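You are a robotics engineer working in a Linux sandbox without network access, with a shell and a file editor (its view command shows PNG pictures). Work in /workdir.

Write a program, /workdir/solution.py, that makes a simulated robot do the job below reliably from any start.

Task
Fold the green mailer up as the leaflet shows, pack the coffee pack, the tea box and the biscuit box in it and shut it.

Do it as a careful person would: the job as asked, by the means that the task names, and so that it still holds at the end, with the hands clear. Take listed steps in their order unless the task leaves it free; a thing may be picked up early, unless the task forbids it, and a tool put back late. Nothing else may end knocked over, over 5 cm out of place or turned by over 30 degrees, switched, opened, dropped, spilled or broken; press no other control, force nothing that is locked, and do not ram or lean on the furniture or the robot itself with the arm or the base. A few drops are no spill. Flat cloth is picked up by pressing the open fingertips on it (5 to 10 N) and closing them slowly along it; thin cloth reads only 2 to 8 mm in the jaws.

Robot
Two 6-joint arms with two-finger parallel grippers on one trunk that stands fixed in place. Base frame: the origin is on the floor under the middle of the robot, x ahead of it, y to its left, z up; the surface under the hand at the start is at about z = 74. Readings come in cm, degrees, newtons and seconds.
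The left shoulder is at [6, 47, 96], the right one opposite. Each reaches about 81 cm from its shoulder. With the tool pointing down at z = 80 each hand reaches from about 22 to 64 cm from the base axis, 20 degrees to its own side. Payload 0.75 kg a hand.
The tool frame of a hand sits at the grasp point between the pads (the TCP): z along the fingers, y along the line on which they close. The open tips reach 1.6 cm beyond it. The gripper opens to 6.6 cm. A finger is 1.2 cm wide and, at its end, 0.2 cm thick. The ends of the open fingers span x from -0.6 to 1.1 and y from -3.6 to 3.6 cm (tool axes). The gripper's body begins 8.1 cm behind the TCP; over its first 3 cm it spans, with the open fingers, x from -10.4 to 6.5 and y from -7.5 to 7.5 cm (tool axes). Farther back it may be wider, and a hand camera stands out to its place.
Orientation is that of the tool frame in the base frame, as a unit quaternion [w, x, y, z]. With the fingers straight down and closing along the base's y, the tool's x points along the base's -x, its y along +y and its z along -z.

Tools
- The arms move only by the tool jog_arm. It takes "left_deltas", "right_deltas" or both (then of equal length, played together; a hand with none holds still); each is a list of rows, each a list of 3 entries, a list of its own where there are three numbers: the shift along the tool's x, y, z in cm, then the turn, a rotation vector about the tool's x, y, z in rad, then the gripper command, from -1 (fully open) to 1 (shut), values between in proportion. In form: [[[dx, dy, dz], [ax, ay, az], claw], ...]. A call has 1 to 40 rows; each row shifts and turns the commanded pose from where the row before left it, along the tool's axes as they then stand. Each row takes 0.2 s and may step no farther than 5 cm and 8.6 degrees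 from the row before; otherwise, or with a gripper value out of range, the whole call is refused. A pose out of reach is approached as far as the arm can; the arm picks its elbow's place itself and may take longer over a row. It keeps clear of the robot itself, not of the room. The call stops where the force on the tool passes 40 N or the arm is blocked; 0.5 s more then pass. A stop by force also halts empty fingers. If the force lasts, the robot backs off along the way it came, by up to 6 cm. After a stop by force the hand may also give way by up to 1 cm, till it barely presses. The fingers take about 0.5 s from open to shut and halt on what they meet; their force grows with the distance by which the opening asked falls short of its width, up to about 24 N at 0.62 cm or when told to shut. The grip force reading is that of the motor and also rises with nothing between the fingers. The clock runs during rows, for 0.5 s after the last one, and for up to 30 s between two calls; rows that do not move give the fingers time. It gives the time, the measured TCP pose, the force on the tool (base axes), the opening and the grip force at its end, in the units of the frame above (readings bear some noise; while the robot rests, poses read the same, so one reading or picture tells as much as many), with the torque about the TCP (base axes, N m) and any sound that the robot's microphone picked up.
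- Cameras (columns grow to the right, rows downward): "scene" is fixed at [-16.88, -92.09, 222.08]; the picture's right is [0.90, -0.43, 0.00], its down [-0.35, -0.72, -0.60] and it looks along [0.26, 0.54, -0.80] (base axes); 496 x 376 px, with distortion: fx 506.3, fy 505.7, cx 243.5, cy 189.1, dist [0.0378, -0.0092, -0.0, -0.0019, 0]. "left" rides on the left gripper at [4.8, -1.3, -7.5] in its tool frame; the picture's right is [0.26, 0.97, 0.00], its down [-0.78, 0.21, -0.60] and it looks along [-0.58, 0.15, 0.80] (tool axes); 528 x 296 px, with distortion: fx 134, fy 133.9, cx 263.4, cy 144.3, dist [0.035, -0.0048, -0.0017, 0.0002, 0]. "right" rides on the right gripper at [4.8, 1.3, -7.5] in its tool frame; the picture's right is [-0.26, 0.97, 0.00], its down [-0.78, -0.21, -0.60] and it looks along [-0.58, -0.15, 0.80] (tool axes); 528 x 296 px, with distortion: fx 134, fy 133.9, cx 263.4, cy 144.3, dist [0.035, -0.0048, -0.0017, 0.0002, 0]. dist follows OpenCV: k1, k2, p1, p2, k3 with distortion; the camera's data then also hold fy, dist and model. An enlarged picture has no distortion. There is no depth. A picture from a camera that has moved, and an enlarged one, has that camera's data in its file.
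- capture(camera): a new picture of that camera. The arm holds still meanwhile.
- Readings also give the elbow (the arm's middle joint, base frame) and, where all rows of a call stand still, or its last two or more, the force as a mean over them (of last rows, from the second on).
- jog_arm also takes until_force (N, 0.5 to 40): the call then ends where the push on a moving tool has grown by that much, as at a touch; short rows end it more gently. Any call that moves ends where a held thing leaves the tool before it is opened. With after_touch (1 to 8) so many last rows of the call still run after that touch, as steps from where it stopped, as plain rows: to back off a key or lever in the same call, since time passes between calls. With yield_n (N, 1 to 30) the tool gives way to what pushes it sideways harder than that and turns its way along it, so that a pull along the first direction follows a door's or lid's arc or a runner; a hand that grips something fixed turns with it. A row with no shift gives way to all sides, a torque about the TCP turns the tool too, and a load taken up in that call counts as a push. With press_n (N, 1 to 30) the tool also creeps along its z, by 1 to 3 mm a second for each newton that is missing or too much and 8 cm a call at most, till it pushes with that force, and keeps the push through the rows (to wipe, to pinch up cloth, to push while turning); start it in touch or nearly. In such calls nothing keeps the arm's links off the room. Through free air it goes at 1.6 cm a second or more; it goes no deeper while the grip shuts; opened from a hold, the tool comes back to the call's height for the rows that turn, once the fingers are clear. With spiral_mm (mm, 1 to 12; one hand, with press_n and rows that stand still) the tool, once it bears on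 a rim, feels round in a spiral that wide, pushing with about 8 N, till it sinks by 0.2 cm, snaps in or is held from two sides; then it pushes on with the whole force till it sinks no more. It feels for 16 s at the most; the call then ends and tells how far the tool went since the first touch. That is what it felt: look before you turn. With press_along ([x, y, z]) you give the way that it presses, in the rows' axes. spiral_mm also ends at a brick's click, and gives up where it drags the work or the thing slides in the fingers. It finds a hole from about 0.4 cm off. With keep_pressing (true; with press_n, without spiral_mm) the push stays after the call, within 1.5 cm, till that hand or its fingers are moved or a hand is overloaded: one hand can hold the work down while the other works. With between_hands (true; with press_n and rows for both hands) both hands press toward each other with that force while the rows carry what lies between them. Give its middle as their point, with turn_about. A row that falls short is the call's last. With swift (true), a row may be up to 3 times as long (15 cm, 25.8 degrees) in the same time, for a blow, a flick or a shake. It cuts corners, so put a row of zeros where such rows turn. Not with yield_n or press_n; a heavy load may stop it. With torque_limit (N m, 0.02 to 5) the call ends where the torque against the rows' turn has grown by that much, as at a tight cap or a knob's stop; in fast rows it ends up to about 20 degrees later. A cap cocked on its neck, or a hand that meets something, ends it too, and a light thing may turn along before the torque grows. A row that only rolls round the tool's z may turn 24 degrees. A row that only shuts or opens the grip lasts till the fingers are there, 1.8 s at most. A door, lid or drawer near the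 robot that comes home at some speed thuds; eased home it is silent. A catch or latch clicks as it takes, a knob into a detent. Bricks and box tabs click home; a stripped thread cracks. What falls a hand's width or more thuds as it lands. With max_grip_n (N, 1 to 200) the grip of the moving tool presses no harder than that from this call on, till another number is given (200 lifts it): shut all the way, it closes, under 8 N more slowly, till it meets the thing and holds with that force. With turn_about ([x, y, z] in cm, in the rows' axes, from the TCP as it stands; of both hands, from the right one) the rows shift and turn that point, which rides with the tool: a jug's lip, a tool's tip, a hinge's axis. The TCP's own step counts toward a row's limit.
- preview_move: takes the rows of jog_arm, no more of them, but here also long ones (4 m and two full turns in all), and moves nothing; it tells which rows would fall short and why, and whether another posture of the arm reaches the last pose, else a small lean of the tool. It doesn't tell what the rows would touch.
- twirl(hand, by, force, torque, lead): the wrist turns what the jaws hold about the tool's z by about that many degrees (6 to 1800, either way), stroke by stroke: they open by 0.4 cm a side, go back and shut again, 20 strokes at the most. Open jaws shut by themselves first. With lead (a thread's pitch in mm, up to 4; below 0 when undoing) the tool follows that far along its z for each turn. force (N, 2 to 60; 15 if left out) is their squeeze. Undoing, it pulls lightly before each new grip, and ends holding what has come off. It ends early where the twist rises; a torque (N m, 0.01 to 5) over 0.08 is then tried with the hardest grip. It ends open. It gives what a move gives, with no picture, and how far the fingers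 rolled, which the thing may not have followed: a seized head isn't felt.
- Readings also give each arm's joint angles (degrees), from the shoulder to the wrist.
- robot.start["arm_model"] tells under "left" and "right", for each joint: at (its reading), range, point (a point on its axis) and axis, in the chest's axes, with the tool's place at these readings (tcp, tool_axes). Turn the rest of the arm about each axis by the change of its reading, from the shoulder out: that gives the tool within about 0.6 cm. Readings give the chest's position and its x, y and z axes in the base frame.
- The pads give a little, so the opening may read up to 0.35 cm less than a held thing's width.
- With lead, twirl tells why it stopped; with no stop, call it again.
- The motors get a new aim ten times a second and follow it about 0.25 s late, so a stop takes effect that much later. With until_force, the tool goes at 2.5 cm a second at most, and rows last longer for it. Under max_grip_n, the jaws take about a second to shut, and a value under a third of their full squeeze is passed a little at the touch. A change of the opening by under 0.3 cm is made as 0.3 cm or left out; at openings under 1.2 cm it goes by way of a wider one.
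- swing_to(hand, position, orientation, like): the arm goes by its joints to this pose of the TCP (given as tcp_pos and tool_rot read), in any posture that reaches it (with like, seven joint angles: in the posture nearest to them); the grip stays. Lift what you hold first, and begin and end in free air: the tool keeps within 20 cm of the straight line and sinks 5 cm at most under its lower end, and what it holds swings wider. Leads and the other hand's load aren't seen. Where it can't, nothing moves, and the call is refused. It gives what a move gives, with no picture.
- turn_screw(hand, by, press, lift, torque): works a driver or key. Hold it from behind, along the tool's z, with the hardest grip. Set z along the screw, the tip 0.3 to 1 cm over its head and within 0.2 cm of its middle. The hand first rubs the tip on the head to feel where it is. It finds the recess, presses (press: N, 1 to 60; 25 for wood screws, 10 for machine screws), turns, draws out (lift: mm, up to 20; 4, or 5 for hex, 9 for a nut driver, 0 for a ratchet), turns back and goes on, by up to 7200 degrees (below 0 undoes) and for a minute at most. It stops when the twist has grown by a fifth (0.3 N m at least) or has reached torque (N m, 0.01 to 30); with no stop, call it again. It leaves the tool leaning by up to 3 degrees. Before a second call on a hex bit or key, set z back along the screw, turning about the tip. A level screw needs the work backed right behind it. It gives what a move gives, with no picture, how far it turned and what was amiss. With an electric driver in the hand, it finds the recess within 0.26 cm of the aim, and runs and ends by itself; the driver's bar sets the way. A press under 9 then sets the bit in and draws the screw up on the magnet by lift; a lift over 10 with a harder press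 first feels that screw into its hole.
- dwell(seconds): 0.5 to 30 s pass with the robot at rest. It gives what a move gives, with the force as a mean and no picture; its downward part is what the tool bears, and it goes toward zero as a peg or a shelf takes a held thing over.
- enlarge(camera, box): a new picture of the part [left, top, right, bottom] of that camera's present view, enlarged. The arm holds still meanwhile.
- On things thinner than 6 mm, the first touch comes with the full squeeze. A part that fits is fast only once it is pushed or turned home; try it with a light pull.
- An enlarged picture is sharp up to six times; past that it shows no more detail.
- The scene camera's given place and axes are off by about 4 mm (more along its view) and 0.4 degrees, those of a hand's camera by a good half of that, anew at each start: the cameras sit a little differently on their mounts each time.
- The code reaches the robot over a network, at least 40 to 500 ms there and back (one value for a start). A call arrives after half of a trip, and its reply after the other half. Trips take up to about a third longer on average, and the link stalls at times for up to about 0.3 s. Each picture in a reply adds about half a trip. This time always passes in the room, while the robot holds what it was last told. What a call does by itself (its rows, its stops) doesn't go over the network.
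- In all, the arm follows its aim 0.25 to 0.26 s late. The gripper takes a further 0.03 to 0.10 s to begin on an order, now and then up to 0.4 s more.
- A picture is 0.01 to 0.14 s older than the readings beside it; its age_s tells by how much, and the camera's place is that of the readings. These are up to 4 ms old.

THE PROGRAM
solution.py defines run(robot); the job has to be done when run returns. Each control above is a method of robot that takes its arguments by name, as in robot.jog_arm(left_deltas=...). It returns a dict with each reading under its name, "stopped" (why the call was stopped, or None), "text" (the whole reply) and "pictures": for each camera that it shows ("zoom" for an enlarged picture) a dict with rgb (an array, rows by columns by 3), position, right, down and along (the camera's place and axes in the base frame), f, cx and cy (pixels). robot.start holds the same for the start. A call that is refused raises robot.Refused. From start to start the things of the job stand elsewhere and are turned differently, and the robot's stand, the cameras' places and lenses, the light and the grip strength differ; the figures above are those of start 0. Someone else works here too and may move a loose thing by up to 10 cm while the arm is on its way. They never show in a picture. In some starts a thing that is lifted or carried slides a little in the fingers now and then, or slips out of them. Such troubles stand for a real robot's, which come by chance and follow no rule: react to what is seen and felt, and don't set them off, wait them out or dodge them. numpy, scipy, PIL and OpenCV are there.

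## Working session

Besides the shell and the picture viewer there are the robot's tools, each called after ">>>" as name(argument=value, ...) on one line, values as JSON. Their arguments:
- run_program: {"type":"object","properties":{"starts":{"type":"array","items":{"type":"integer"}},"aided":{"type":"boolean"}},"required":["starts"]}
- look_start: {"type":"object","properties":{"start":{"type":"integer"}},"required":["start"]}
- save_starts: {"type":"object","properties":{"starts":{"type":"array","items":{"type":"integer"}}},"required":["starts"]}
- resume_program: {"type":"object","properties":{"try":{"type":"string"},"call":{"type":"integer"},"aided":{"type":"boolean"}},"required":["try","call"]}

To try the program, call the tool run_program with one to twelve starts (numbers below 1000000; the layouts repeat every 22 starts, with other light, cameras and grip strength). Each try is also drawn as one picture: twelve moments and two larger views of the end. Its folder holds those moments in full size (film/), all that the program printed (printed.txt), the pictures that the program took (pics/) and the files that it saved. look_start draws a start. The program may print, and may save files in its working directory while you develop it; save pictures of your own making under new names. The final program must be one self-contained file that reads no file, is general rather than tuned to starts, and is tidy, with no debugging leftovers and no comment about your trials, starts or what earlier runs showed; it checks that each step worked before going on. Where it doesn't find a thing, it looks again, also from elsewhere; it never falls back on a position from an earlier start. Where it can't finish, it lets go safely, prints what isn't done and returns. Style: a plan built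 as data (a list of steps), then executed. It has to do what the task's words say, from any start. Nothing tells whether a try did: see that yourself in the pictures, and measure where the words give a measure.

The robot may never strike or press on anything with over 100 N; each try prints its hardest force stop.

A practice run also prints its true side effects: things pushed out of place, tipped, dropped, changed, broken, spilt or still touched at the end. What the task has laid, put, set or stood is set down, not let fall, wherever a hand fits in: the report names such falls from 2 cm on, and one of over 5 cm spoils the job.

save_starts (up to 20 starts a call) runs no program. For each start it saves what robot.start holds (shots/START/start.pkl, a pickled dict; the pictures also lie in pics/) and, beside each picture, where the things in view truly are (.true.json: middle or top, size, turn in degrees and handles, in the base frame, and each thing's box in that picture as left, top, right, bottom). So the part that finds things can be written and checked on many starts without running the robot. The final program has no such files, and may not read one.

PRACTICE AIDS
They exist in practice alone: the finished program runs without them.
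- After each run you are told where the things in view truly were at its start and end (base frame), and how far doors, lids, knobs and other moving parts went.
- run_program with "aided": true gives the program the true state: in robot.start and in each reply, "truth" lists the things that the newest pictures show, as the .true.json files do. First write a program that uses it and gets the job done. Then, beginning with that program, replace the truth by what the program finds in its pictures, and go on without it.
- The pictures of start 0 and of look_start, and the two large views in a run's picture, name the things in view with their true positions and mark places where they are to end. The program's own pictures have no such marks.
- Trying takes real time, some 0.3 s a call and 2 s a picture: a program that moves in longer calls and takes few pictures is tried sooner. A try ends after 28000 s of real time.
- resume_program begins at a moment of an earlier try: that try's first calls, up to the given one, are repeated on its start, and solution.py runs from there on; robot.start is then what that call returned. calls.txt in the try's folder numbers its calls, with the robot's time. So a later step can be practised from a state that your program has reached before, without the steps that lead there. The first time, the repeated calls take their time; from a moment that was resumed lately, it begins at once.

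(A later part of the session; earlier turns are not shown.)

```bash
cd /workdir; cat src/d_skill.py dry.py
```

```text
# ---------------------------------------------------------------- looking and getting about

# Joint angles from which a hand's camera sees the middle of the table in many different ways.
SURVEY = [(44, 19, 100, 29, 30, -18), (31, 10, 120, 60, 35, 15), (46, 33, 73, 37, 45, -74),
          (23, 26, 95, 55, 51, -115), (55, 40, 48, 3, 80, -78), (45, 9, 114, 0, 50, 20),
          (58, 32, 73, 4, 67, 10), (44, 24, 91, 10, 36, 86), (62, 20, 104, -35, 32, 115)]
# From where a hand looks at the mailer, first and when in doubt: v and w of its fingertips, and its lean.
VANTAGES = [[(19, 21, 18), (29, 15, 52)], [(27, 29, 30)]]
LOOKOUTS = [(25, 42, 108), (44, 36, 104), (33, 20, 108)]


def lookout(hand, number=0):
    """A pose high over the hand's own side of the table; the first is where it waits."""
    return Pose(vec(*LOOKOUTS[number]) * (1, SIDE[hand], 1), DOWN, SHUT)


class Cell:
    """The robot, with what it has seen of the things on the table."""

    def __init__(self, robot):
        self.rig = Rig(robot)
        self.box = self.seen = None  # the mailer as it should be by now, and as it was last seen
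        self.locked = set()  # folds that can no longer move
        self.goods = {}
        self.packed = set()  # goods that a hand has lowered into the box
        self.holder = None  # the hand that has hold of the front wall
        self.load = {}  # for a hand that carries one of the goods, that good's name and corners in the tool frame
        self.scene, self.scene_errors = View(robot.start['pictures']['scene']), np.zeros(6)

    def note(self, folds):
        self.box = self.box.but(folds)

    def clearance(self, hand, q, grip):
        """How much room an arm would have at these joint angles."""
        rig, other = self.rig, OTHER[hand]
        points, carried = arm_points(rig.arms[hand], q, grip), None
        if hand in self.load:
            (p, R), (carried, corners) = rig.arms[hand].true_pose(q), self.load[hand]
            points = np.vstack([points, p + corners @ R.T])
        things = [self.box] * bool(self.box) + [g for g in self.goods.values() if g.name != carried and not g.base]
        return min(room_distance(points).min(), *(thing.distance(points).min() for thing in things),
                   cdist(points, arm_points(rig.arms[other], rig.joints(other), rig.grip[other])).min() - 2)

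    def route(self, hand, end, grip):
        """The plainest way by joint angles that keeps clear of everything, or else the one with most room."""
        arm, start = self.rig.arms[hand], self.rig.goal[hand]

        def raised(q, by):
            p, R = arm.true_pose(q)
            higher = arm.joints_for(p + by * Z, R, q)
            return q if higher is None else higher

        def room(route):
            legs = [np.linspace(a, b, int(np.abs(b - a).max() / 4) + 2)[1:] for a, b in zip([start] + route, route)]
            return min(self.clearance(hand, q, grip) for q in np.vstack(legs))

        enough = min(3.3, self.clearance(hand, start, grip), max(self.clearance(hand, end, grip), -1.2)) - 0.3
        tried = []
        for via in ([], [self.rig.solve(hand, lookout(hand))]):
            for first, last in ((0, 0), (3, 3), (7, 0), (0, 7), (7, 7), (15, 15)):
                route = [raised(start, first)] * (first > 0) + via + [raised(end, last)] * (last > 0) + [end]
                tried.append((room(route), route))
                if tried[-1][0] >= enough:
                    return route
        most, route = max(tried, key=lambda found: found[0])
        if most < -1.5:
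            raise Trouble(f'the {hand} hand finds no clear way')
        return route

    def travel(self, hand, pose, bend=0):
        """Takes a hand through free air to a pose."""
        rig = self.rig
        end = rig.solve(hand, pose, bend=bend)
        if np.abs(end - rig.goal[hand]).max() > 0.1 or pose.grip != rig.grip[hand]:
            rig.steer({hand: self.route(hand, end, pose.grip)}, {hand: pose.grip}, carrying=hand in self.load)
        if hand in rig.astray or np.abs(rig.joints(hand) - end).max() > 6:
            rig.swing(hand, end)

    def park(self, *hands):
        for hand in hands:
            self.travel(hand, lookout(hand))

    def picture(self, hand):
        picture = self.rig.call('capture', camera=hand)['pictures'][hand]
        return View(picture, self.rig.arms[hand], self.rig.joints(hand))

    def overview(self):
        return View(self.rig.call('capture', camera='scene')['pictures']['scene']).correct(self.scene_errors)

    def close_up(self):
        """The scene camera's enlarged picture of the mailer."""
        pixels, size = self.scene.project(np.vstack(self.box.faces())), self.scene.rgb.shape[1::-1]
        corners = np.clip([pixels.min(0) - 22, pixels.max(0) + 22], 0, size)
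        reply = self.rig.call('enlarge', camera='scene', box=np.int32(corners).ravel().tolist())
        return View(reply['pictures']['zoom']).correct(self.scene_errors)

    def survey(self):
        """Finds the blank and the goods, and learns the errors of the arms and cameras from the blank."""
        rig, views, self.box = self.rig, [], None
        for hand in HANDS:
            rig.arms[hand].errors = np.zeros(17)
            rig.swing(hand, rig.solve(hand, lookout(hand)))
        rig.move({hand: lookout(hand) for hand in HANDS}, rest=3)
        for hand in HANDS:
            for q in [*SURVEY, rig.goal[hand]]:
                rig.steer({hand: [vec(*q)]}, {hand: SHUT})
                rig.learn(hand)
                views.append(self.picture(hand))
        scene = self.overview()
        blank = search([scene] + views[::5], Mailer((0, 0, 0)),
                       np.arange(16, 52, 2), np.arange(-20, 25, 2), np.arange(-180, 180, 5))
        blank = calibrate(rig.arms, views, blank)
        if np.sort([likeness([view], blank) for view in views])[3] < 0.85:
            raise Trouble('the pictures of the blank do not agree')
        self.box = blank
        self.scene_errors = calibrate_scene(self.close_up(), blank)
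        for name in SIZES:
            self.find(name, [scene.correct(self.scene_errors)] + views)
        self.seen = blank

    def vantage(self, hand, v, w, leaning):
        u = 9 if self.box.folds['back wall'] < 45 else 0
        pose = self.box.pose((u, v * SIDE[hand], w), mirrored(hand, lean(90, leaning, -90)))
        return lookout(hand, 2) if self.rig.arms[hand].joints_for(pose.p, pose.R) is None else pose

    def look(self, perhaps=None):
        """Finds where the mailer lies and how it is folded, with more pictures if it is not as expected.

        Its folds may lie anywhere between the expected ones and those given, or else those last seen."""
        hands, views = [hand for hand in HANDS if hand != self.holder], []
        other = self.seen.but(perhaps or {})
        for stands, enough in zip(VANTAGES, (0.92, 0.8)):
            for hand, stand in product(hands, stands):
                self.travel(hand, self.vantage(hand, *stand))
                views.append(self.picture(hand))
            views.append(self.close_up())
            box = fit_mailer(views, self.box, other, self.locked)
            if likeness(views, box) < 0.92:
                near = [at + np.arange(-8, 9) * step for at, step in zip(self.box.place, (1.6, 1.6, 5))]
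                moved = search(views, self.box, *near)
                moved = fit_mailer(views, moved, other.at(moved.place), self.locked)
                box = max(box, moved, key=lambda guess: likeness(views, guess))
            if likeness(views, box) > enough:
                self.goods.update({g.name: g.taken_along(self.seen, box) for g in self.goods.values() if g.base})
                self.box = self.seen = box
                return
        raise Trouble('the mailer is not to be seen clearly')

    def approach(self, hand, pose, bend=0):
        """Travels to a pose at the mailer and checks that it still lies there."""
        self.travel(hand, pose, bend)
        if 0 < likeness([self.picture(hand)], self.box) < 0.7:
            raise Trouble('the mailer has moved')

    def in_box(self, place):
        return bool(self.locked) and (np.abs(self.box.local(vec(*place[:2], TABLE)))[:2] < (6, 9.5)).all()

    def recognise(self, name, views, near=None):
        """Searches pictures for one of the goods; None if it is not in them.

        Close by, it may be seen to have turned over or, if it has fallen into the box, to lie on top of another."""
        def best_in(xs, ys):
            return search(views, Good(name, (0, 0, 0)), xs, ys, np.arange(0, 180, 20)).place

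        postures, good = [(self.goods[name].size if name in self.goods else SIZES[name], 0)], None
        if near is None:
            places, least = best_in(np.arange(18, 66, 2), np.arange(-58, 59, 2)) + np.outer((0, 60, 120), Z), 0.6
        else:
            places, least = [near, best_in(*(near[:2, None] + np.arange(-12, 13)))], 0.65
            postures.append((self.goods[name].size[[0, 2, 1]], 0))
            if self.packed and name not in self.packed and self.in_box(places[1]):
                postures.append((SIZES[name], 3))
        for (size, raised), place in product(postures, places):
            guess = fit_good(views, Good(name, place, (CARD + raised) * self.in_box(place), size))
            possible = guess.place[0] > 18 and self.in_box(guess.place) == self.in_box(place)
            if possible and likeness(views, guess) > least:
                good, least = guess, likeness(views, guess) + 0.04
        return good

    def find(self, name, views=()):
        """Searches the whole table for one of the goods, from one lookout after another; the mailer may hide it."""
        good = views and self.recognise(name, views)
        for number in range(len(LOOKOUTS)):
            if not good:
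                for hand in HANDS:
                    self.travel(hand, lookout(hand, number))
                views = [*map(self.picture, HANDS), self.overview()]
                for view in views:
                    view.shows['mailer'] = 0 * view.shows['mailer']
                good = self.recognise(name, views)
        if not good:
            raise Trouble(f'the {name} is nowhere to be seen')
        self.goods[name] = good

    def inspect(self, hand, name, over):
        """Looks at one of the goods from a pose over it, or on the table from beside that, where it does not glare.

        Tells whether it was seen there; if not, it is searched for."""
        rig, good, views = self.rig, self.goods[name], []
        stands = [shifted(over, over.R @ by) for by in ([0 * X] if good.base else [9 * Y, -9 * Y, 9 * X])]
        for stand in stands:
            if len(views) < 2 and rig.arms[hand].has_play(stand):
                if good.base or self.clearance(hand, rig.solve(hand, stand), stand.grip) > 2:
                    self.travel(hand, stand)
                    views.append(self.picture(hand))
        seen = views and self.recognise(name, views, good.place)
        if seen:
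            self.goods[name] = seen
        else:
            self.find(name)
        return bool(seen)


# ---------------------------------------------------------------- holding and moving the mailer

class Handler(Cell):
    """Holds the mailer down, or by its front wall, and shifts it over the table."""

    def lies_at(self, place, within):
        return (np.abs(self.box.place - place) < within).all()

    def press_down(self, hand, spot, axes, force, grip=SHUT, check=False):
        def at(w, down=0):
            return self.box.pose((*spot, w), axes, grip, push=(0, 0, -down))

        (self.approach if check else self.travel)(hand, at(8))
        self.rig.move({hand: [at(1.5), at(0.35), at(0.35, force)]}, step=2, rest=1)

    def lift_off(self, hand, by=10):
        pose = self.rig.target(hand)
        self.rig.move({hand: [pose, shifted(pose, by * Z)]})

    def slide(self, places, way_in, axes, down=0):
        """Sets a fingertip of each hand against the mailer and pushes it through places.

        way_in lists the left fingertip's points in the box frame; axes gives a hand's tool axes in that frame."""
        def at(box, hand, point, force=0):
            return box.pose(vec(*point) * (1, SIDE[hand], 1), axes(box, hand), push=(0, 0, -force))

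        rig, boxes = self.rig, [self.box]
        for hand in HANDS:
            self.approach(hand, at(self.box, hand, way_in[0]))
        for place in places:
            boxes += boxes[-1].on_the_way(place, 4)
        rig.move({h: [at(self.box, h, point) for point in way_in[1:]] for h in HANDS}, step=1.5, rest=1)
        rig.move({h: [at(box, h, way_in[-1], down) for box in boxes] for h in HANDS}, step=1, turn_step=3, rest=1)
        self.box = boxes[-1]
        rig.move({h: [at(self.box, h, point) for point in way_in[::-1]] for h in HANDS}, step=2)

    def lay_blank(self, place):
        """Steers the flat blank by the notches between its back ears and its wings.

        It trails the fingertips, so a small correction is overdone."""
        def axes(box, hand):
            x, y, _ = self.rig.arms[hand].shoulder - box.point(13, 12 * SIDE[hand], 0)
            return box.R.T @ lean(np.degrees(np.arctan2(y, x)), np.interp(np.hypot(x, y), [46, 72], [0, 45]))

        if self.lies_at(place, (4, 4, 8)):
            place = place + (place - self.box.place) / 2
        nearer = np.r_[min(self.box.place[0], place[0]), self.box.place[1:]]
        self.slide([nearer, place], [(13.4, 13.9, 8), (13.4, 13.9, 0.8), (13.3, 13.5, 0.05), (12.95, 11.8, 0.05)],
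                   axes, down=2)

    def push_blank(self, place):
        """Pushes the blank outward by the corners between its front ears and its side walls."""
        way_in = [(-7.8, 17.3, 8), (-7.8, 17.3, 1.2), (-7.6, 16.5, 0.6), (-7.4, 16.4, 0.1), (-6.9, 16.4, 0.05)]
        self.slide([place], way_in, lambda box, hand: turn(Y, 17) @ mirrored(hand, lean(90, 25, -90)), down=2)

    def draw_near(self, place):
        """Draws the box toward the robot by its back wall."""
        start = np.r_[self.box.point(-1.5, 0, 0)[:2], self.box.place[2]]
        self.slide([start, place], [(10, 17, 11), (9.8, 13.5, 2.8), (9.8, 8.5, 2.8), (9.1, 8.5, 2.8)],
                   lambda box, hand: mirrored(hand, lean(103, 53, 18)))

    def clamp_pose(self, hand, gap=0, angle=90, down=0, box=None):
        height = 4.3 if any(good.base for good in self.goods.values()) else 3.6
        point = vec(-6.15 - height * cos(angle), 4 * SIDE[hand], CARD / 2 + height * sin(angle))
        axes = turn(Y, max(angle, 80) - 90) @ mirrored(hand, lean(90, 30, 180))
        return (box or self.box).pose(point, axes, grip_for(gap), push=(0, 0, -down))

    def clamp(self, hand, place=None):
        """Has a hand hold the front wall upright, and carries the mailer by it to a place.

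        If the mailer is turned too far for that hand's wrist, the other hand first sets it straight."""
        rig, fresh = self.rig, self.holder != hand
        if fresh:
            if SIDE[hand] * self.box.place[2] > 17:
                self.clamp(OTHER[hand], (42, -2, 0))
            self.unclamp()
            self.park(OTHER[hand])
            angle = np.clip(0.75 * self.box.folds['front wall'] + 22.5, 62, 90)
            astride = self.clamp_pose(hand, 3.5 if self.locked else 5, angle)
            self.approach(hand, backed(astride, 9))
            rig.move({hand: astride}, step=1.5, rest=1)
            self.holder = hand
            closing = [(3, angle), (2, (angle + 90) / 2), (1, 90), (0, 90)]
            rig.move({hand: [self.clamp_pose(hand, *way) for way in closing]}, step=0.5, rest=4, max_grip_n=200)
            self.note({'front wall': 90})
        if place is not None and not self.lies_at(place, (1.5, 1.5, 4)):
            self.park(OTHER[hand])
            boxes, fresh = self.box.on_the_way(place, 4), True
            rig.move({hand: [self.clamp_pose(hand, box=box) for box in boxes]}, step=1.5, turn_step=3, rest=1)
            self.box = boxes[-1]
        if fresh:
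            rig.move({hand: self.clamp_pose(hand, down=6)})
            self.look()
            if np.linalg.norm(self.clamp_pose(hand).p - rig.pose(hand).p) > 2:
                self.unclamp()
                raise Trouble('the front wall is not in the jaws')

    def tip_back(self, angle):
        """Tips the clamped tray about the foot of its back wall, which lifts its flat sides off the table."""
        pose, foot, R = self.clamp_pose(self.holder), self.box.point(6.15, 0, 0), turn(self.box.R @ Y, angle)
        tipped = Pose(foot + R @ (pose.p - foot), R @ pose.R, pose.grip)
        self.rig.move({self.holder: tipped}, step=1, turn_step=4, rest=1)
        if not angle:
            self.rig.move({self.holder: self.clamp_pose(self.holder, down=6)})

    def unclamp(self):
        hand, self.holder = self.holder, None
        if hand:
            self.note({'front wall': 90 if self.locked else 79})
            astride = self.clamp_pose(hand, 3.5, 90 if self.locked else 84)
            self.rig.move({hand: self.rig.target(hand)})
            self.rig.move({hand: self.rig.target(hand)._replace(grip=astride.grip)}, rest=3)
            self.rig.move({hand: [astride, backed(astride, 9)]}, step=2)
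            self.park(hand)

    def carry_to(self, place):
        self.clamp(self.holder or 'left', place)
        self.unclamp()
exec(open('/workdir/env.py').read())
dump=lambda *a:None
class Fake:
    Refused=KeyError
    def __init__(s,n):
        s.start=pickle.load(open(f'/workdir/shots/{n}/start.pkl','rb')); s.start.pop('truth',None); s.T={}
        for f in glob.glob(f'/workdir/shots/{n}/pics/*.true.json'):
            for t in json.load(open(f))['things']: s.T[t['name']]=t
def fcall(s,name,**a):
    DEV.n+=1; s.now=dict(s.now)
    if name=='swing_to': s.goal[a['hand']]=np.delete(a['like'],2)
    for h in HANDS:
        s.now[h+'_joint angles']=np.insert(s.goal[h],2,0); s.now[h+'_grip_width']=max(jaw_gap(s.grip[h]),5)
    s.now['stopped']=None; s.now['text']=''; s.clicks+=1; return s.now
Rig.call=fcall
_row=Rig.row
def row(s,hand,goal,grip,push):
    q0=s.goal[hand]; r=_row(s,hand,goal,grip,push); a=s.arms[hand]
    W=STAT.setdefault(CUR[0],dict(clamp=0,jump=0,q5=99,lim=99,room=99,other=99))
    W['clamp']+=np.linalg.norm(r[0])>4.9 or np.linalg.norm(r[1])>np.radians(8.45); W['jump']=max(W['jump'],np.abs(goal-q0).max())
    W['q5']=min(W['q5'],abs(goal[4]) if not getattr(s,'free',0) else 99); W['lim']=min(W['lim'],np.minimum(goal-a.LOW,a.HIGH-goal).min())
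    p=arm_points(a,goal,grip); W['room']=min(W['room'],room_distance(p[p[:,2]>TABLE+3]).min())
    qa=a.joints_for(*s.aim[hand],goal); W['body']=min(W.get('body',99),body_distance(arm_points(a,goal if qa is None else qa,grip)).min())
    o=OTHER[hand]
    if not getattr(s,'two',0): W['other']=min(W['other'],cdist(p,arm_points(s.arms[o],s.goal[o],s.grip[o])).min())
    return r
Rig.row=row
_play=Rig.play
def play(s,tracks,**k):
    s.two=len(tracks)>1
    if s.two:
        W=STAT.setdefault(CUR[0],dict(clamp=0,jump=0,q5=99,lim=99,room=99,other=99))
        for a,b in zip(tracks['left'],tracks['right']): W['other']=min(W['other'],cdist(arm_points(s.arms['left'],*a[:2]),arm_points(s.arms['right'],*b[:2])).min())
    _play(s,tracks,**k)
Rig.play=play
_steer=Rig.steer
def steer(s,*a,**k):
    s.free=1; _steer(s,*a,**k); s.free=0
Rig.steer=steer
def survey(s):
    T=s.rig.robot.T; P=lambda n:vec(*T[n]['centre'][:2],T[n]['yaw']+90)
    for h in HANDS: s.rig.swing(h,s.rig.solve(h,lookout(h)))
    s.box=s.seen=Mailer(P('green mailer')); s.goods={n:Good(n,P(n)) for n in SIZES}
def look(s,perhaps=None):
    for h in HANDS:
        if h!=s.holder: [s.travel(h,s.vantage(h,*st)) for st in VANTAGES[0]]
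    s.seen=s.box
Job.survey=survey; Cell.look=look; Cell.approach=Cell.travel
Cell.picture=lambda s,h:None; Cell.recognise=lambda *a:None
def inspect(s,hand,name,over):
    s.travel(hand,over)
    if CUR[0].startswith('push the'):
        g=s.goods[name]; u,v,_=s.box.local(g.origin); s.goods[name]=g.at(np.r_[s.box.point(u,np.sign(v)*(8.6-g.size[1]/2),0)[:2],g.place[2]])
    return 1
Cell.inspect=inspect
CUR=['']
def perform(job,step):
    CUR[0]=step.name; n=DEV.n
    try: _perform(job,step)
    except Exception: print(step.name,traceback.format_exc()[-700:]); raise SystemExit
    W=STAT.get(step.name)
    if W and (ALL or W['q5']<20 or W['clamp'] or W['lim']<4 or W['room']<1 or W['body']<1.4 or W['other']<4): print(f'{step.name:32}',DEV.n-n,' '.join(f'{k} {v:.1f}' for k,v in W.items()))
    if len(sys.argv)>2 and step.name.startswith('lay the'): print(DEV.n,{n[:3]:g.place.round() for n,g in job.goods.items()}); raise Halt
ALL=len(sys.argv)==2
for n in sys.argv[1:]:
    STAT={}; DEV.n=0; job=Job(Fake(int(n))); print('start',n)
    try: print([s.name for s in execute(job,make_plan())][:1],DEV.n)
    except Halt: pass
```

```bash
cd /workdir; cat src/b_box.py; cat src/dev.py; cat mk.sh rs.sh env.py
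```

```text
# ---------------------------------------------------------------- the mailer

CARD = 0.3
Panel = namedtuple('Panel', 'parent pivot axis outline')


def blank_panels():
    """The panels of the flat blank, each with the crease on which it hangs."""
    def both(half):
        return np.array(half + [(u, -v) for u, v in half[::-1]])

    notch = [(-12.45 + 1.07 * cos(a), 1.07 * sin(a)) for a in (15, 45, 70, 90)]
    corner = [(27.75 + 2.3 * sin(a), 6.45 + 2.3 * cos(a)) for a in (0, 22, 45, 68, 90)]
    ear = np.array([(6.45, 10.02), (6.47, 15.33), (6.87, 15.7), (10.65, 15.7), (11.95, 13.2), (12.13, 10.02)])
    wing = np.array([(12.65, 9.25), (12.82, 10.08), (13.25, 10.92), (14.02, 11.92), (14.8, 12.58),
                     (16.12, 13.58), (17.7, 14.55), (21.87, 14.55), (23.72, 9.25)])
    outer = np.array([(-6.28, 10.3), (-6.28, 16.65), (6.28, 16.65), (6.28, 10.3)])
    top = np.array([(-5.85, 16.65), (-5.83, 17.32), (5.83, 17.32), (5.85, 16.65)])
    inner = np.array([(-5.83, 17.32), (-5.58, 23.42), (5.58, 23.42), (5.83, 17.32)])
    panels = {
        'floor': Panel(None, None, None, both([(-6.15, 10.3), (6.15, 10.3)])),
        'front wall': Panel('floor', (-6.15, 0), Y, both(notch + [(-12.45, 10.02), (-6.15, 10.02)])),
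        'back wall': Panel('floor', (6.15, 0), -Y, both([(6.15, 10.02), (12.45, 10.02)])),
        'lid': Panel('back wall', (12.45, 0), -Y, both([(12.45, 9.25), (24.42, 9.25)])),
        'flap': Panel('lid', (24.42, 0), -Y, both([(24.42, 8.75)] + corner)),
    }
    for side, s in SIDE.items():
        panels[side + ' front ear'] = Panel('front wall', (0, s * 10.0), s * X, ear * (-1, s))
        panels[side + ' back ear'] = Panel('back wall', (0, s * 10.0), s * X, ear * (1, s))
        panels[side + ' wing'] = Panel('lid', (0, s * 9.18), s * X, wing * (1, s))
        panels[side + ' outer wall'] = Panel('floor', (0, s * 10.32), s * X, outer * (1, s))
        panels[side + ' wall top'] = Panel(side + ' outer wall', (0, s * 16.62), s * X, top * (1, s))
        panels[side + ' inner wall'] = Panel(side + ' wall top', (0, s * 17.32), s * X, inner * (1, s))
    return panels


PANELS = blank_panels()
FOLDS = [name for name in PANELS if name != 'floor' and 'top' not in name]  # a wall's top bends as its inner wall does
HULLS = {name: ConvexHull(panel.outline).equations for name, panel in PANELS.items()}


class Thing:
    """Something that lies at a place: x, y and the turn of its u axis."""

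    def __init__(self, place, height=TABLE):
        self.place = np.array(place, float)
        self.origin, self.R = vec(place[0], place[1], height), turn(Z, place[2])

    def point(self, *uvw):
        return self.origin + self.R @ vec(*uvw)

    def local(self, p):
        return (p - self.origin) @ self.R

    def pose(self, uvw, R, grip=SHUT, finger=0, push=(0, 0, 0)):
        """The tool pose that puts a fingertip at a point; point, axes and push in the thing's frame.

        finger is 1 or -1 for the finger on that side of the tool's y, 0 for the middle."""
        R = self.R @ R
        return Pose(self.point(*uvw) - R @ fingertip(grip, finger), R, grip, self.R @ vec(*push))

    def on_the_way(self, place, count):
        """The thing at so many even steps of its way to a place."""
        return [self.at(p) for p in np.linspace(self.place, place, count + 1)[1:]]


class Mailer(Thing):
    """Where the mailer lies and how far each of its creases is folded."""

    name, base = 'mailer', 0.0

    def __init__(self, place, folds=None):
        super().__init__(place)
        self.folds = {**dict.fromkeys(FOLDS, 0.0), **(folds or {})}
        self.frames = {'floor': (self.R, self.origin)}
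        for name, panel in list(PANELS.items())[1:]:
            R = turn(panel.axis, self.folds[name.replace('wall top', 'inner wall')])
            pivot = vec(*panel.pivot, CARD / 2)
            R0, t0 = self.frames[panel.parent]
            self.frames[name] = R0 @ R, t0 + R0 @ (pivot - R @ pivot)

    def at(self, place):
        return Mailer(place, self.folds)

    def but(self, folds):
        return Mailer(self.place, {**self.folds, **folds})

    def spot(self, panel, u, v, inward=0.0):
        """Where a point of the flat blank has got to, in the box frame."""
        R, t = self.frames[panel]
        return self.local(t + R @ vec(u, v, CARD / 2 + inward))

    def axes(self, panel):
        """How a panel has turned, in the box frame."""
        return self.R.T @ self.frames[panel][0]

    def faces(self):
        return [t + PANELS[name].outline @ R[:, :2].T + R[:, 2] * CARD / 2 for name, (R, t) in self.frames.items()]

    def distance(self, points):
        """How far each point is from the nearest panel."""
        nearest = np.inf
        for name, (R, t) in self.frames.items():
            p, hull = (points - t) @ R, HULLS[name]
            beside = np.maximum((p[:, :2] @ hull[:, :2].T + hull[:, 2]).max(1), 0)
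            nearest = np.minimum(nearest, np.hypot(beside, p[:, 2] - CARD / 2))
        return nearest


SIZES = {'tea box': (8.5, 5.0, 3.0), 'biscuit box': (9.0, 4.8, 2.6), 'coffee pack': (8.8, 5.2, 3.2)}


class Good(Thing):
    """One of the goods, with its length along u; base is the height of its bottom over the table."""

    def __init__(self, name, place, base=0.0, size=None):
        super().__init__(place, TABLE + base)
        self.name, self.base, self.size = name, base, vec(*(SIZES[name] if size is None else size))

    def at(self, place, base=None):
        return Good(self.name, place, self.base if base is None else base, self.size)

    def grasp(self, axes, depth, grip=OPEN):
        """The pose with the fingertips so far below its top, or as far as the lower one has room."""
        return self.pose((0, 0, max(self.size[2] - depth, 0.1 + 3.4 * abs(axes[2, 1]))), axes, grip)

    def taken_along(self, before, after):
        """The good after the box in which it lies has been moved."""
        x, y, _ = after.point(*before.local(self.origin))
        return self.at((x, y, self.place[2] + after.place[2] - before.place[2]))

    def corners(self):
        return self.origin + (np.array(list(product((-0.5, 0.5), (-0.5, 0.5), (0, 1)))) * self.size) @ self.R.T

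    def faces(self):
        return [self.corners()]

    def distance(self, points):
        beyond = np.abs(self.local(points) - Z * self.size / 2) - self.size / 2
        return np.linalg.norm(np.maximum(beyond, 0), axis=1)


# ---------------------------------------------------------------- room to move

def hand_points(grip):
    """Points on the hull of a hand, in its tool frame."""
    half = jaw_gap(grip) / 2
    finger = [(0.2, 0.1, 1.6), *product((-1.3, 1.2), (0, 1.3), [-1]), *product((-2.3, 1.6), (0, 2.6), [-3.5]),
              *product((-2.9, 2.6), (0, 2.6), [-6])]
    return np.array([(x, s * (half + y), z) for x, y, z in finger for s in (1, -1)]
                    + list(product((-1.8, 1.8), np.linspace(-7.5, 7.5, 7), (-8.1, -10.3)))
                    + list(product((4, 6.5), (-2.5, 0, 2.5), (-7.3, -9.7)))
                    + list(product((-11.4, -8.5, -5.5), (-2.2, 2.2), (-8.4, -12)))
                    + list(product((-2.6, 2.6), (-2.6, 2.6), (-13, -16, -19, -22))))


def arm_points(arm, q, grip):
    """Points on the hull of a hand and its forearm, in the base frame."""
    p, R = arm.true_pose(q)
    elbow, wrist = arm.links(q + arm.errors[:6])[:2]
    forearm = np.linspace(wrist, elbow, 8)[:, None] + 3.2 * np.vstack([np.eye(3), -np.eye(3)])
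    return np.vstack([p + hand_points(grip) @ R.T, forearm.reshape(-1, 3)])


def body_distance(points):
    """How far each point is from the robot's base plate and from the feet of its arms."""
    x, y, z = points.T
    plate = np.hypot(np.maximum(x - 17.2, 0), np.maximum(z - 84.2, 0)) + np.minimum(np.maximum(x - 17.2, z - 84.2), 0)
    foot = np.linalg.norm([x - 6, np.abs(y) - 47, np.maximum(z - 99, 0)], axis=0) - np.interp(z, (89, 95), (10.8, 7.6))
    return np.minimum(plate, foot)


def room_distance(points):
    """How far each point is from the robot's body, the table, the leaflet and the side wall."""
    x, y, z = points.T
    leaflet = 0.83 * (62 + 0.68 * (z - TABLE) - x)
    return np.minimum.reduce([body_distance(points), z - TABLE, leaflet, 60 - y])


import pickle, os, traceback, time
np.set_printoptions(precision=2,suppress=True,linewidth=200)
_log=open('log.txt','w')
def print(*a):
    _log.write(' '.join(str(v) for v in a).replace("'",'')+'\n'); _log.flush()
ABBR={'green mailer '+k:k for k in PANELS}
for _s in HANDS: ABBR[f'green mailer {_s} lid wing']=_s+' wing'
ABBR['green mailer tuck flap']='flap'
def short(n): return ''.join(w[0] for w in n.split()).upper() if ' ' in n else n.upper()
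class DEV: n=0; truth={}; fresh=set(); off=np.zeros(3); resume=None; stop=None; said={}; t0=time.time(); pics=0; verbose=0; job=None
def note_truth(r):
    for t in r.get('truth') or []: DEV.truth[t['name']]=t; DEV.fresh.add(t['name'])
_call=Rig.call
def call(s,name,**a):
    DEV.n+=1; r=_call(s,name,**a); note_truth(r); DEV.pics+=name in('capture','enlarge')
    extra=[l for l in r['text'].split('\n') if not l.startswith(('time:','left_','right_','chest','stop')) and 'joints allow' not in l]
    if r.get('stopped'): print('   STOP',DEV.n,r['stopped'][:80])
    if extra and name in('jog_arm','swing_to','dwell'): print('   TEXT',DEV.n,str(extra)[:200])
    if name=='jog_arm' and not r.get('stopped') and DEV.job and DEV.job.box:
        for h in HANDS:
            if h+'_deltas' in a:
                d=s.pose(h).p-s.target(h).p
                if np.linalg.norm(d)>(0 if DEV.verbose else 1.0) and not getattr(DEV,'spy',0): print(f'   off #{DEV.n}',h[0],'tip',DEV.job.box.local(s.tip(h)),'d',d@DEV.job.box.R,'F',(vec(*r[h+'_ft_force'])@DEV.job.box.R).round(),'gap',s.gap(h))
    if getattr(DEV,'spy',0) and name in('jog_arm','dwell','swing_to'):
        n=DEV.n; call(s,'capture',camera='scene'); [call(s,'capture',camera=h) for h in getattr(DEV,'eyes',())]; [call(s,'enlarge',camera=h,box=b) for h,b in getattr(DEV,'zoom',()) if h+'_deltas' in a]; T={ABBR[k]:t['now'] for k,t in DEV.truth.items() if 'now' in t and k in ABBR}; S=DEV.__dict__.get('spied',{}); DEV.spied=S
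        o=' '.join(f'{short(k)}={v:.0f}' for k,v in T.items() if abs(v-S.get(k,0))>=getattr(DEV,'fine',2)); S.update({k:v for k,v in T.items() if abs(v-S.get(k,0))>=getattr(DEV,'fine',2)})
        hs=[h for h in HANDS if h+'_deltas' in a]; B=DEV.job.box; t=DEV.truth['green mailer']
        print(f'    #{n}',name[:3],*[f"{h[0]} {B.local(s.tip(h)).round(1)} d{((s.pose(h).p-s.target(h).p)@B.R).round(1)} F{(vec(*r[h+'_ft_force'])@B.R).round()} g{s.gap(h)}" for h in hs],'|',o,'M',(true_place()+DEV.off-B.place).round(1),t['tilt'] or '',*[true_place(g).round(1) for g in getattr(DEV,'things',())])
    return r
Rig.call=call
_move=Rig.move
def move(s,paths,*a,**k):
    paths={h:[w] if isinstance(w,Pose) else list(w) for h,w in paths.items()}
    if not(getattr(DEV,'spy',0) and getattr(DEV,'split',0)): return _move(s,paths,*a,**k)
    for i in range(max(map(len,paths.values()))): _move(s,{h:w[min(i,len(w)-1)] for h,w in paths.items()},*a,**k)
Rig.move=move
_vinit=View.__init__
def vinit(s,*a): _vinit(s,*a); s.n=DEV.n; s.pic={k:a[0].get(k) for k in ('rgb','f','cx','cy','position','right','down','along','fy','dist') if k in a[0]}
View.__init__=vinit
class Pk(pickle.Pickler):
    def persistent_id(s,o):
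        if isinstance(o,type) and globals().get(o.__name__) is o: return o.__name__
        if o is getattr(DEV,'robot',DEV): return '#robot'
class Unpk(pickle.Unpickler):
    def persistent_load(s,k): return getattr(DEV,'robot',None) if k=='#robot' else globals()[k]
def dump(o,f):
    with open(f,'wb') as fh: Pk(fh).dump(o)
def load(f): return Unpk(open(f,'rb')).load()
def true_folds():
    T={ABBR[n]:t['now'] for n,t in DEV.truth.items() if 'now' in t and n in ABBR}
    for h in HANDS: T[h+' inner wall']=(T.get(h+' inner wall',0)+T.pop(h+' wall top',0))/2
    return T
def true_place(name='green mailer'):
    t=DEV.truth[name]; return vec(*t['centre'][:2],t['yaw']+90)
def meta(views): return [(v.n,v.arm and v.arm.name,v.camera,v.pic,v.q) for v in views]
_fit=fit_mailer
_look=Cell.look
def look(s,*a):
    DEV.spy=0; DEV.fresh=set(); DEV.looking=(s.holder,s.box,s.seen); _look(s,*a)
Cell.look=look
def fit_mailer(views,expected,before,fixed):
    T=true_folds(); fresh={ABBR.get(n) for n in DEV.fresh}; o=''
    if getattr(DEV,'cheat',0): m=Mailer(true_place()+DEV.off,{n:T[n] if n in fresh and n not in fixed else expected.folds[n] for n in FOLDS})
    else: m=_fit(views,expected,before,fixed)
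    L=[round(likeness([v],m),2) for v in views]
    for n in FOLDS:
        a,b=m.folds[n],T.get(n,0) if DEV.truth else m.folds[n]
        if abs(b-DEV.said.get(n,0))>4 or abs(a-b)>5 and n in fresh:
            o+=f" {short(n)}={a:.0f}"+((f"/{b:.0f}"*int(abs(a-b)>2) if n in fresh else f"/({b:.0f})")+'!'*int(abs(a-b)>10 and n in fresh) if DEV.truth else ''); DEV.said[n]=b
    e=f" err {(m.place-true_place()-DEV.off+180)%360-180}"*(not getattr(DEV,'cheat',0))+(f" TILT {DEV.truth['green mailer']['tilt']}" if DEV.truth['green mailer']['tilt'] else '') if DEV.truth else ''
    print(f'   look #{DEV.n}',m.place.round(1),e,[float(l) for l in L],o)
    dump(dict(step=DEV.step,holder=DEV.job.holder,goods=[(g.name,g.place,g.base) for g in DEV.job.goods.values()],views=meta(views),expected=(expected.place,expected.folds),before=(before.place,before.folds),seen=(DEV.job.seen.place,DEV.job.seen.folds),fixed=set(fixed),fit=(m.place,m.folds),truth=(true_place()+DEV.off,T,fresh) if DEV.truth else None),f'look_{DEV.n:03}.pkl')
    return m
_cal=calibrate
def calibrate(arms,views,blank):
    m=_cal(arms,views,blank)
    if DEV.truth: DEV.off=(m.place-true_place()+180)%360-180
    print('   cal',blank.place,m.place,'off',DEV.off,np.sort([likeness([v],m) for v in views])[[0,1,3,10]],[arms[h].errors[:6] for h in HANDS]); return m
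_like=likeness
_rec=Cell.recognise
def recognise(s,name,views,near=None):
    g=_rec(s,name,views,near); e=''
    if g and name in DEV.truth:
        e=g.place-true_place(name)-DEV.off; e[2]=(e[2]+90)%180-90; e=f"err {e}"+(f" TILT {DEV.truth[name]['tilt']}" if DEV.truth[name]['tilt'] else '')
    print(f'   good #{DEV.n}',name[:3],len(views),g and (g.place.round(1) if not g.base else f'in {s.box.local(g.origin)[:2]} {(g.place[2]-s.box.place[2]+90)%180-90:.0f}'),g and round(likeness(views,g),2),e,'SIDE'*int(bool(g and g.size[1]<4)))
    dump(dict(name=name,views=meta(views),near=near,box=(s.box.place,s.box.folds),locked=set(s.locked),truth=true_place(name)+DEV.off if name in DEV.truth else None),f'good_{DEV.n:03}_{name[:3]}.pkl')
    return g
Cell.recognise=recognise
_route=Cell.route
def route(s,hand,end,grip):
    r=_route(s,hand,end,grip); st=s.rig.goal[hand]
    c=[s.clearance(hand,q,grip) for a,b in zip([st]+r,r) for q in np.linspace(a,b,int(np.abs(b-a).max()/4)+2)]
    if min(c)<min(1.5,c[0]-.4,c[-1]-.4) or DEV.verbose>1: print(f'   route #{DEV.n}',hand,len(r),f'{c[0]:.1f} {min(c):.1f} {c[-1]:.1f}',end.round())
    return r
Cell.route=route
_perform=perform
class Halt(Exception): pass
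def perform(job,step):
    DEV.step=step.name
    DEV.spy=any(step.name.startswith(n) for n in getattr(DEV,'watch',()))
    if DEV.stop and step.name.startswith(DEV.stop): raise Halt
    now,job.rig.now=job.rig.now,None
    dump((job,step.name,{k:getattr(DEV,k) for k in('n','truth','off','said')}),f'state_{DEV.n:03}.pkl'); job.rig.now=now
    print(f"[{DEV.n}] {step.name}  t={now['time']:.0f}"); _perform(job,step)
def run(robot):
    DEV.robot=robot; plan=make_plan()
    try:
        if DEV.resume:
            def when(f):
                n=int(f[-7:-4]); return float([l for l in open(os.path.dirname(f)+'/calls.txt') if l.split()[0]==str(n)][0].split()[1])
            f,opts=min(DEV.resume,key=lambda r:abs(when(r[0])-robot.start['time'])); exec(opts,globals()); plan=make_plan(); print('from',f[-28:])
            job,name,d=load(f); job.rig.now=robot.start; job.__dict__.setdefault('packed',{n for n,g in job.goods.items() if g.base})
            for k,v in d.items(): setattr(DEV,k,v)
            plan=plan[[s.name for s in plan].index(getattr(DEV,'first',name)):]
            plan=[s._replace(needs=s.needs if s.needs in [t.name for t in plan] else None) for s in plan]
        else: job=Job(robot)
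        DEV.job=job; note_truth(robot.start)
        undone=execute(job,plan)
        DEV.spy=0
        if not DEV.resume: attempt('clearing the hands',job.unclamp,lambda:job.park(*HANDS))
        print('UNDONE',undone[0].name) if undone else print('ALL DONE')
        job.close_up()
    except Halt: pass
    except Exception: print(traceback.format_exc()[-1200:])
    print(f'calls {DEV.n} pics {DEV.pics} real {time.time()-DEV.t0:.0f} cpu {time.process_time():.0f}')
_pack=Packer.pack
def pack(s,name,*a):
    DEV.dropping=name if getattr(DEV,'drops',0) and name not in DEV.__dict__.get('dropped',()) else None
    try: return _pack(s,name,*a)
    finally: DEV.dropping=None
Packer.pack=pack
_move2=Rig.move
def move2(s,paths,*a,**k):
    h,w=next(iter(paths.items()))
    if getattr(DEV,'dropping',None) and k.get('carrying') and isinstance(w,list) and len(w)==5:
        name=DEV.dropping; DEV.dropped=[*DEV.__dict__.get('dropped',()),name]; DEV.dropping=None
        rng=np.random.default_rng(int(abs(sum(DEV.robot.start['left_joint angles']))*10)+len(name)+DEV.drops)
        if rng.random()<getattr(DEV,'dropshare',1):
            t=rng.uniform(0.25,1); p=w[0]._replace(p=w[0].p+t*(w[1].p-w[0].p))
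            _move2(s,{h:[w[0],p]},carrying=True); print('   DROP',name,DEV.job.box.local(p.p))
            _move2(s,{h:p._replace(grip=OPEN)},rest=3,max_grip_n=200); _move2(s,{h:p},rest=4)
            raise Trouble('dropped on purpose')
    return _move2(s,paths,*a,**k)
Rig.move=move2
#!/bin/bash
# mk.sh [python lines for the dev build]; mk.sh final
cd /workdir; cat src/[a-g]_*.py > solution.py
if [ "$1" != final ]; then cat src/dev.py >> solution.py; for l in "$@"; do echo "$l" >> solution.py; done; fi
python3 -m py_compile solution.py
#!/bin/bash
# rs.sh "run call python" "run call python" ...
cd /workdir; L="DEV.resume=[]"
for a in "$@"; do read r n rest <<< "$a"; L="$L; DEV.resume.append(('/workdir/runs/$r/state_$(printf %03d $n).pkl',\"\"\"$rest \"\"\"))"; done
./mk.sh "$L"
import sys,glob,json
exec(''.join(open(f).read() for f in sorted(glob.glob('/workdir/src/[a-g]_*.py'))+['/workdir/src/dev.py']).replace("_log=open('log.txt','w')","_log=sys.stdout"))
from PIL import Image

def views_of(m):
    out=[]
    for n,arm,cam,pic,q in m:
        v=View(pic); v.camera=cam; v.hand=arm; v.n=n; v.q=q; out.append(v)
    return out
COL={'mailer':(0,200,0),'tea box':(255,255,0),'biscuit box':(255,0,0),'coffee pack':(130,60,0),'bare':(200,200,200),'cut':(255,0,255)}
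def classes(v):
    im=np.zeros(v.rgb.shape,np.uint8)
    for k,c in COL.items(): im[v.shows[k]>0.3]=c
    return im
def draw(v,things,scale=2,base=None):
    im=cv2.resize(np.uint8(np.clip(v.rgb,0,255)) if base is None else base,None,fx=scale,fy=scale,interpolation=cv2.INTER_CUBIC if base is None else cv2.INTER_NEAREST)
    for t,c in things:
        if isinstance(t,Good):
            C=t.corners(); segs=[(C[i],C[j]) for i in range(8) for j in range(i) if bin(i^j).count('1')==1]
        else: segs=[(a,b) for f in t.faces() for a,b in zip(f,np.roll(f,-1,0))]
        for a,b in segs:
            P=np.linspace(a,b,6); P=P[(P-v.camera[0])@v.camera[1][:,2]>1]
            if len(P)>1: cv2.polylines(im,[np.int32(np.clip((v.project(P)+.5)*scale-.5,-1e4,1e4)*16)],False,c,1,cv2.LINE_AA,4)
    return im
def sheet(ims,cols,f='/workdir/v/a.png'):
    h=max(i.shape[0] for i in ims); w=max(i.shape[1] for i in ims); S=np.zeros((h*((len(ims)+cols-1)//cols),w*cols,3),np.uint8)
    for k,i in enumerate(ims): S[k//cols*h:k//cols*h+i.shape[0],k%cols*w:k%cols*w+i.shape[1]]=i
    Image.fromarray(S).save(f)
from builtins import print
```

```bash
cd /workdir; ls runs/100_start124 runs/100_start124/film | head -40; cat runs/100_start124/printed.txt; sed -n '335,412p' runs/100_start124/calls.txt | cut -c1-120 | tr '\n' ';'
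```

```text
runs/100_start124:
calls.txt
film
film.png
pics
printed.txt
solution.py

runs/100_start124/film:
00_0s.png
01_35s.png
02_74s.png
03_168s.png
04_234s.png
05_328s.png
06_469s.png
07_657s.png
08_867s.png
09_1069s.png
10_1253s.png
11_1448s.png
roll and lock the left side: an arm was stopped: stopped in row 8 (right hand): the force on the tool passed its limit at 40 N (the readings are from after the stop); the commanded pose is now the measured one
roll and lock the left side: the tabs did not click home
roll and lock the left side: the tabs did not click home
roll and lock the left side: the tabs did not click home
roll and lock the left side: the tabs did not click home
roll and lock the left side: the tabs did not click home
roll and lock the left side: the tabs did not click home
roll and lock the left side: the tabs did not click home
roll and lock the left side: the tabs did not click home
roll and lock the left side: the tabs did not click home
Not done: roll and lock the left side; lean the lid back; curl the right side; roll and lock the right side; set the tray straight; pack the coffee pack; push the coffee pack to its wall; pack the tea box; push the tea box to its wall; pack the biscuit box; leave room for a wing beside the tea box; leave room for a wing beside the biscuit box; leave room for a wing beside the coffee pack; crease the flap; fold the wings in; draw the box near; tuck the flap in; press the lid shut
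335 840.1 s jog_arm;336 842.5 s jog_arm;337 843.8 s jog_arm;338 846.7 s jog_arm;339 848.8 s jog_arm;340 850.4 s jog_arm;341 852.7 s jog_arm;342 853.9 s jog_arm;343 856.8 s jog_arm;344 859.0 s jog_arm;345 860.4 s jog_arm;346 862.7 s jog_arm;347 863.9 s jog_arm;348 866.8 s jog_arm;349 868.9 s jog_arm;350 870.7 s jog_arm;351 872.5 s jog_arm;352 874.0 s jog_arm;353 876.2 s jog_arm;354 878.1 s jog_arm;355 879.0 s swing_to;356 879.1 s capture;357 881.3 s jog_arm;358 881.4 s capture;359 881.6 s enlarge;360 890.8 s jog_arm;361 894.5 s jog_arm;362 896.6 s jog_arm;363 899.7 s jog_arm;364 902.1 s jog_arm;365 908.8 s jog_arm;366 911.3 s jog_arm;367 912.5 s jog_arm;368 915.4 s jog_arm;369 917.5 s jog_arm;370 918.9 s jog_arm;371 921.1 s jog_arm;372 922.4 s jog_arm;373 925.3 s jog_arm;374 927.3 s jog_arm;375 929.0 s jog_arm;376 931.2 s jog_arm;377 932.6 s jog_arm;378 935.5 s jog_arm;379 937.6 s jog_arm;380 939.2 s jog_arm;381 940.9 s jog_arm;382 942.4 s jog_arm;383 944.6 s jog_arm;384 946.5 s jog_arm;385 946.7 s capture;386 948.9 s jog_arm;387 949.0 s capture;388 949.1 s enlarge;389 958.7 s jog_arm;390 962.4 s jog_arm;391 964.2 s jog_arm;392 967.3 s jog_arm;393 969.8 s jog_arm;394 976.5 s jog_arm;395 978.9 s jog_arm;396 980.1 s jog_arm;397 983.0 s jog_arm;398 985.0 s jog_arm;399 986.5 s jog_arm;400 988.8 s jog_arm;401 990.0 s jog_arm;402 992.9 s jog_arm;403 994.9 s jog_arm;404 996.6 s jog_arm;405 998.8 s jog_arm;406 1000.0 s jog_arm;407 1002.9 s jog_arm;408 1005.0 s jog_arm;409 1006.6 s jog_arm;410 1008.2 s jog_arm;411 1009.7 s jog_arm;412 1011.9 s jog_arm;
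```

```bash
cd /workdir; ls runs/100_start124/pics | grep png | awk -F_ '$1>325 && $1<412' | tr '\n' ' '; cat mont.py
```

```text
328_left.png 330_left.png 331_zoom.png 338_left.png 340_left.png 341_zoom.png 352_left.png 354_left.png 355_zoom.png 371_left.png 373_left.png 374_zoom.png 404_left.png 406_left.png 407_zoom.png import sys
from PIL import Image, ImageDraw
def mont(files,cols,out,scale=1.0):
    ims=[Image.open(f).convert('RGB') for f in files]
    w=max(i.size[0] for i in ims);h=max(i.size[1] for i in ims)
    w=int(w*scale);h=int(h*scale)
    rows=(len(ims)+cols-1)//cols
    W=Image.new('RGB',(w*cols,h*rows))
    for k,(i,f) in enumerate(zip(ims,files)):
        i=i.resize((int(i.size[0]*scale),int(i.size[1]*scale)),Image.LANCZOS)
        ImageDraw.Draw(i).text((3,3),f.split('/')[-1],fill=(255,255,0))
        W.paste(i,(w*(k%cols),h*(k//cols)))
    W.save(out)
if __name__=='__main__':
    mont(sys.argv[3:],int(sys.argv[1]),'/workdir/v/m.png',float(sys.argv[2]))
```

```bash
cd /workdir; sed -n '285,336p' runs/100_start124/calls.txt | cut -c1-120 | sed 's/ s / /' | tr '\n' ';'; ls runs/100_start124/pics | grep png | awk -F_ '$1>270 && $1<332' | tr '\n' ' '; P=runs/100_start124/pics; python3 mont.py 3 0.9 $P/328_left.png $P/330_left.png $P/331_zoom.png $P/338_left.png $P/340_left.png $P/341_zoom.png $P/352_left.png $P/354_left.png $P/355_zoom.png $P/371_left.png $P/373_left.png $P/374_zoom.png
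```

```text
285 696.5 jog_arm;286 696.6 capture;287 696.8 enlarge;288 707.3 jog_arm;289 713.1 jog_arm;290 723.7 dwell;291 727.1 jog_arm;292 731.1 jog_arm;293 731.2 capture;294 733.4 jog_arm;295 733.5 capture;296 733.7 enlarge;297 741.2 jog_arm;298 742.8 jog_arm;299 744.5 jog_arm;300 746.3 jog_arm;301 748.0 jog_arm;302 749.0 jog_arm;303 755.0 jog_arm;304 761.6 dwell;305 764.7 jog_arm;306 766.2 jog_arm;307 766.3 capture;308 768.5 jog_arm;309 768.6 capture;310 768.8 enlarge;311 778.7 jog_arm;312 782.4 jog_arm;313 784.2 jog_arm;314 787.4 jog_arm;315 789.9 jog_arm;316 793.1 jog_arm;317 795.3 jog_arm;318 796.6 jog_arm;319 799.8 jog_arm;320 802.0 jog_arm;321 803.4 jog_arm;322 805.7 jog_arm;323 807.6 jog_arm;324 808.4 swing_to;325 808.5 capture;326 810.7 jog_arm;327 810.8 capture;328 811.0 enlarge;329 821.2 jog_arm;330 824.9 jog_arm;331 826.8 jog_arm;332 829.9 jog_arm;333 832.4 jog_arm;334 836.1 jog_arm;335 840.1 jog_arm;336 842.5 jog_arm;271_right.png 272_zoom.png 275_left.png 282_right.png 284_right.png 285_zoom.png 292_right.png 294_right.png 295_zoom.png 302_right.png 304_right.png 305_zoom.png 311_right.png 318_left.png 320_left.png 321_zoom.png 328_left.png 330_left.png 331_zoom.png 
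```

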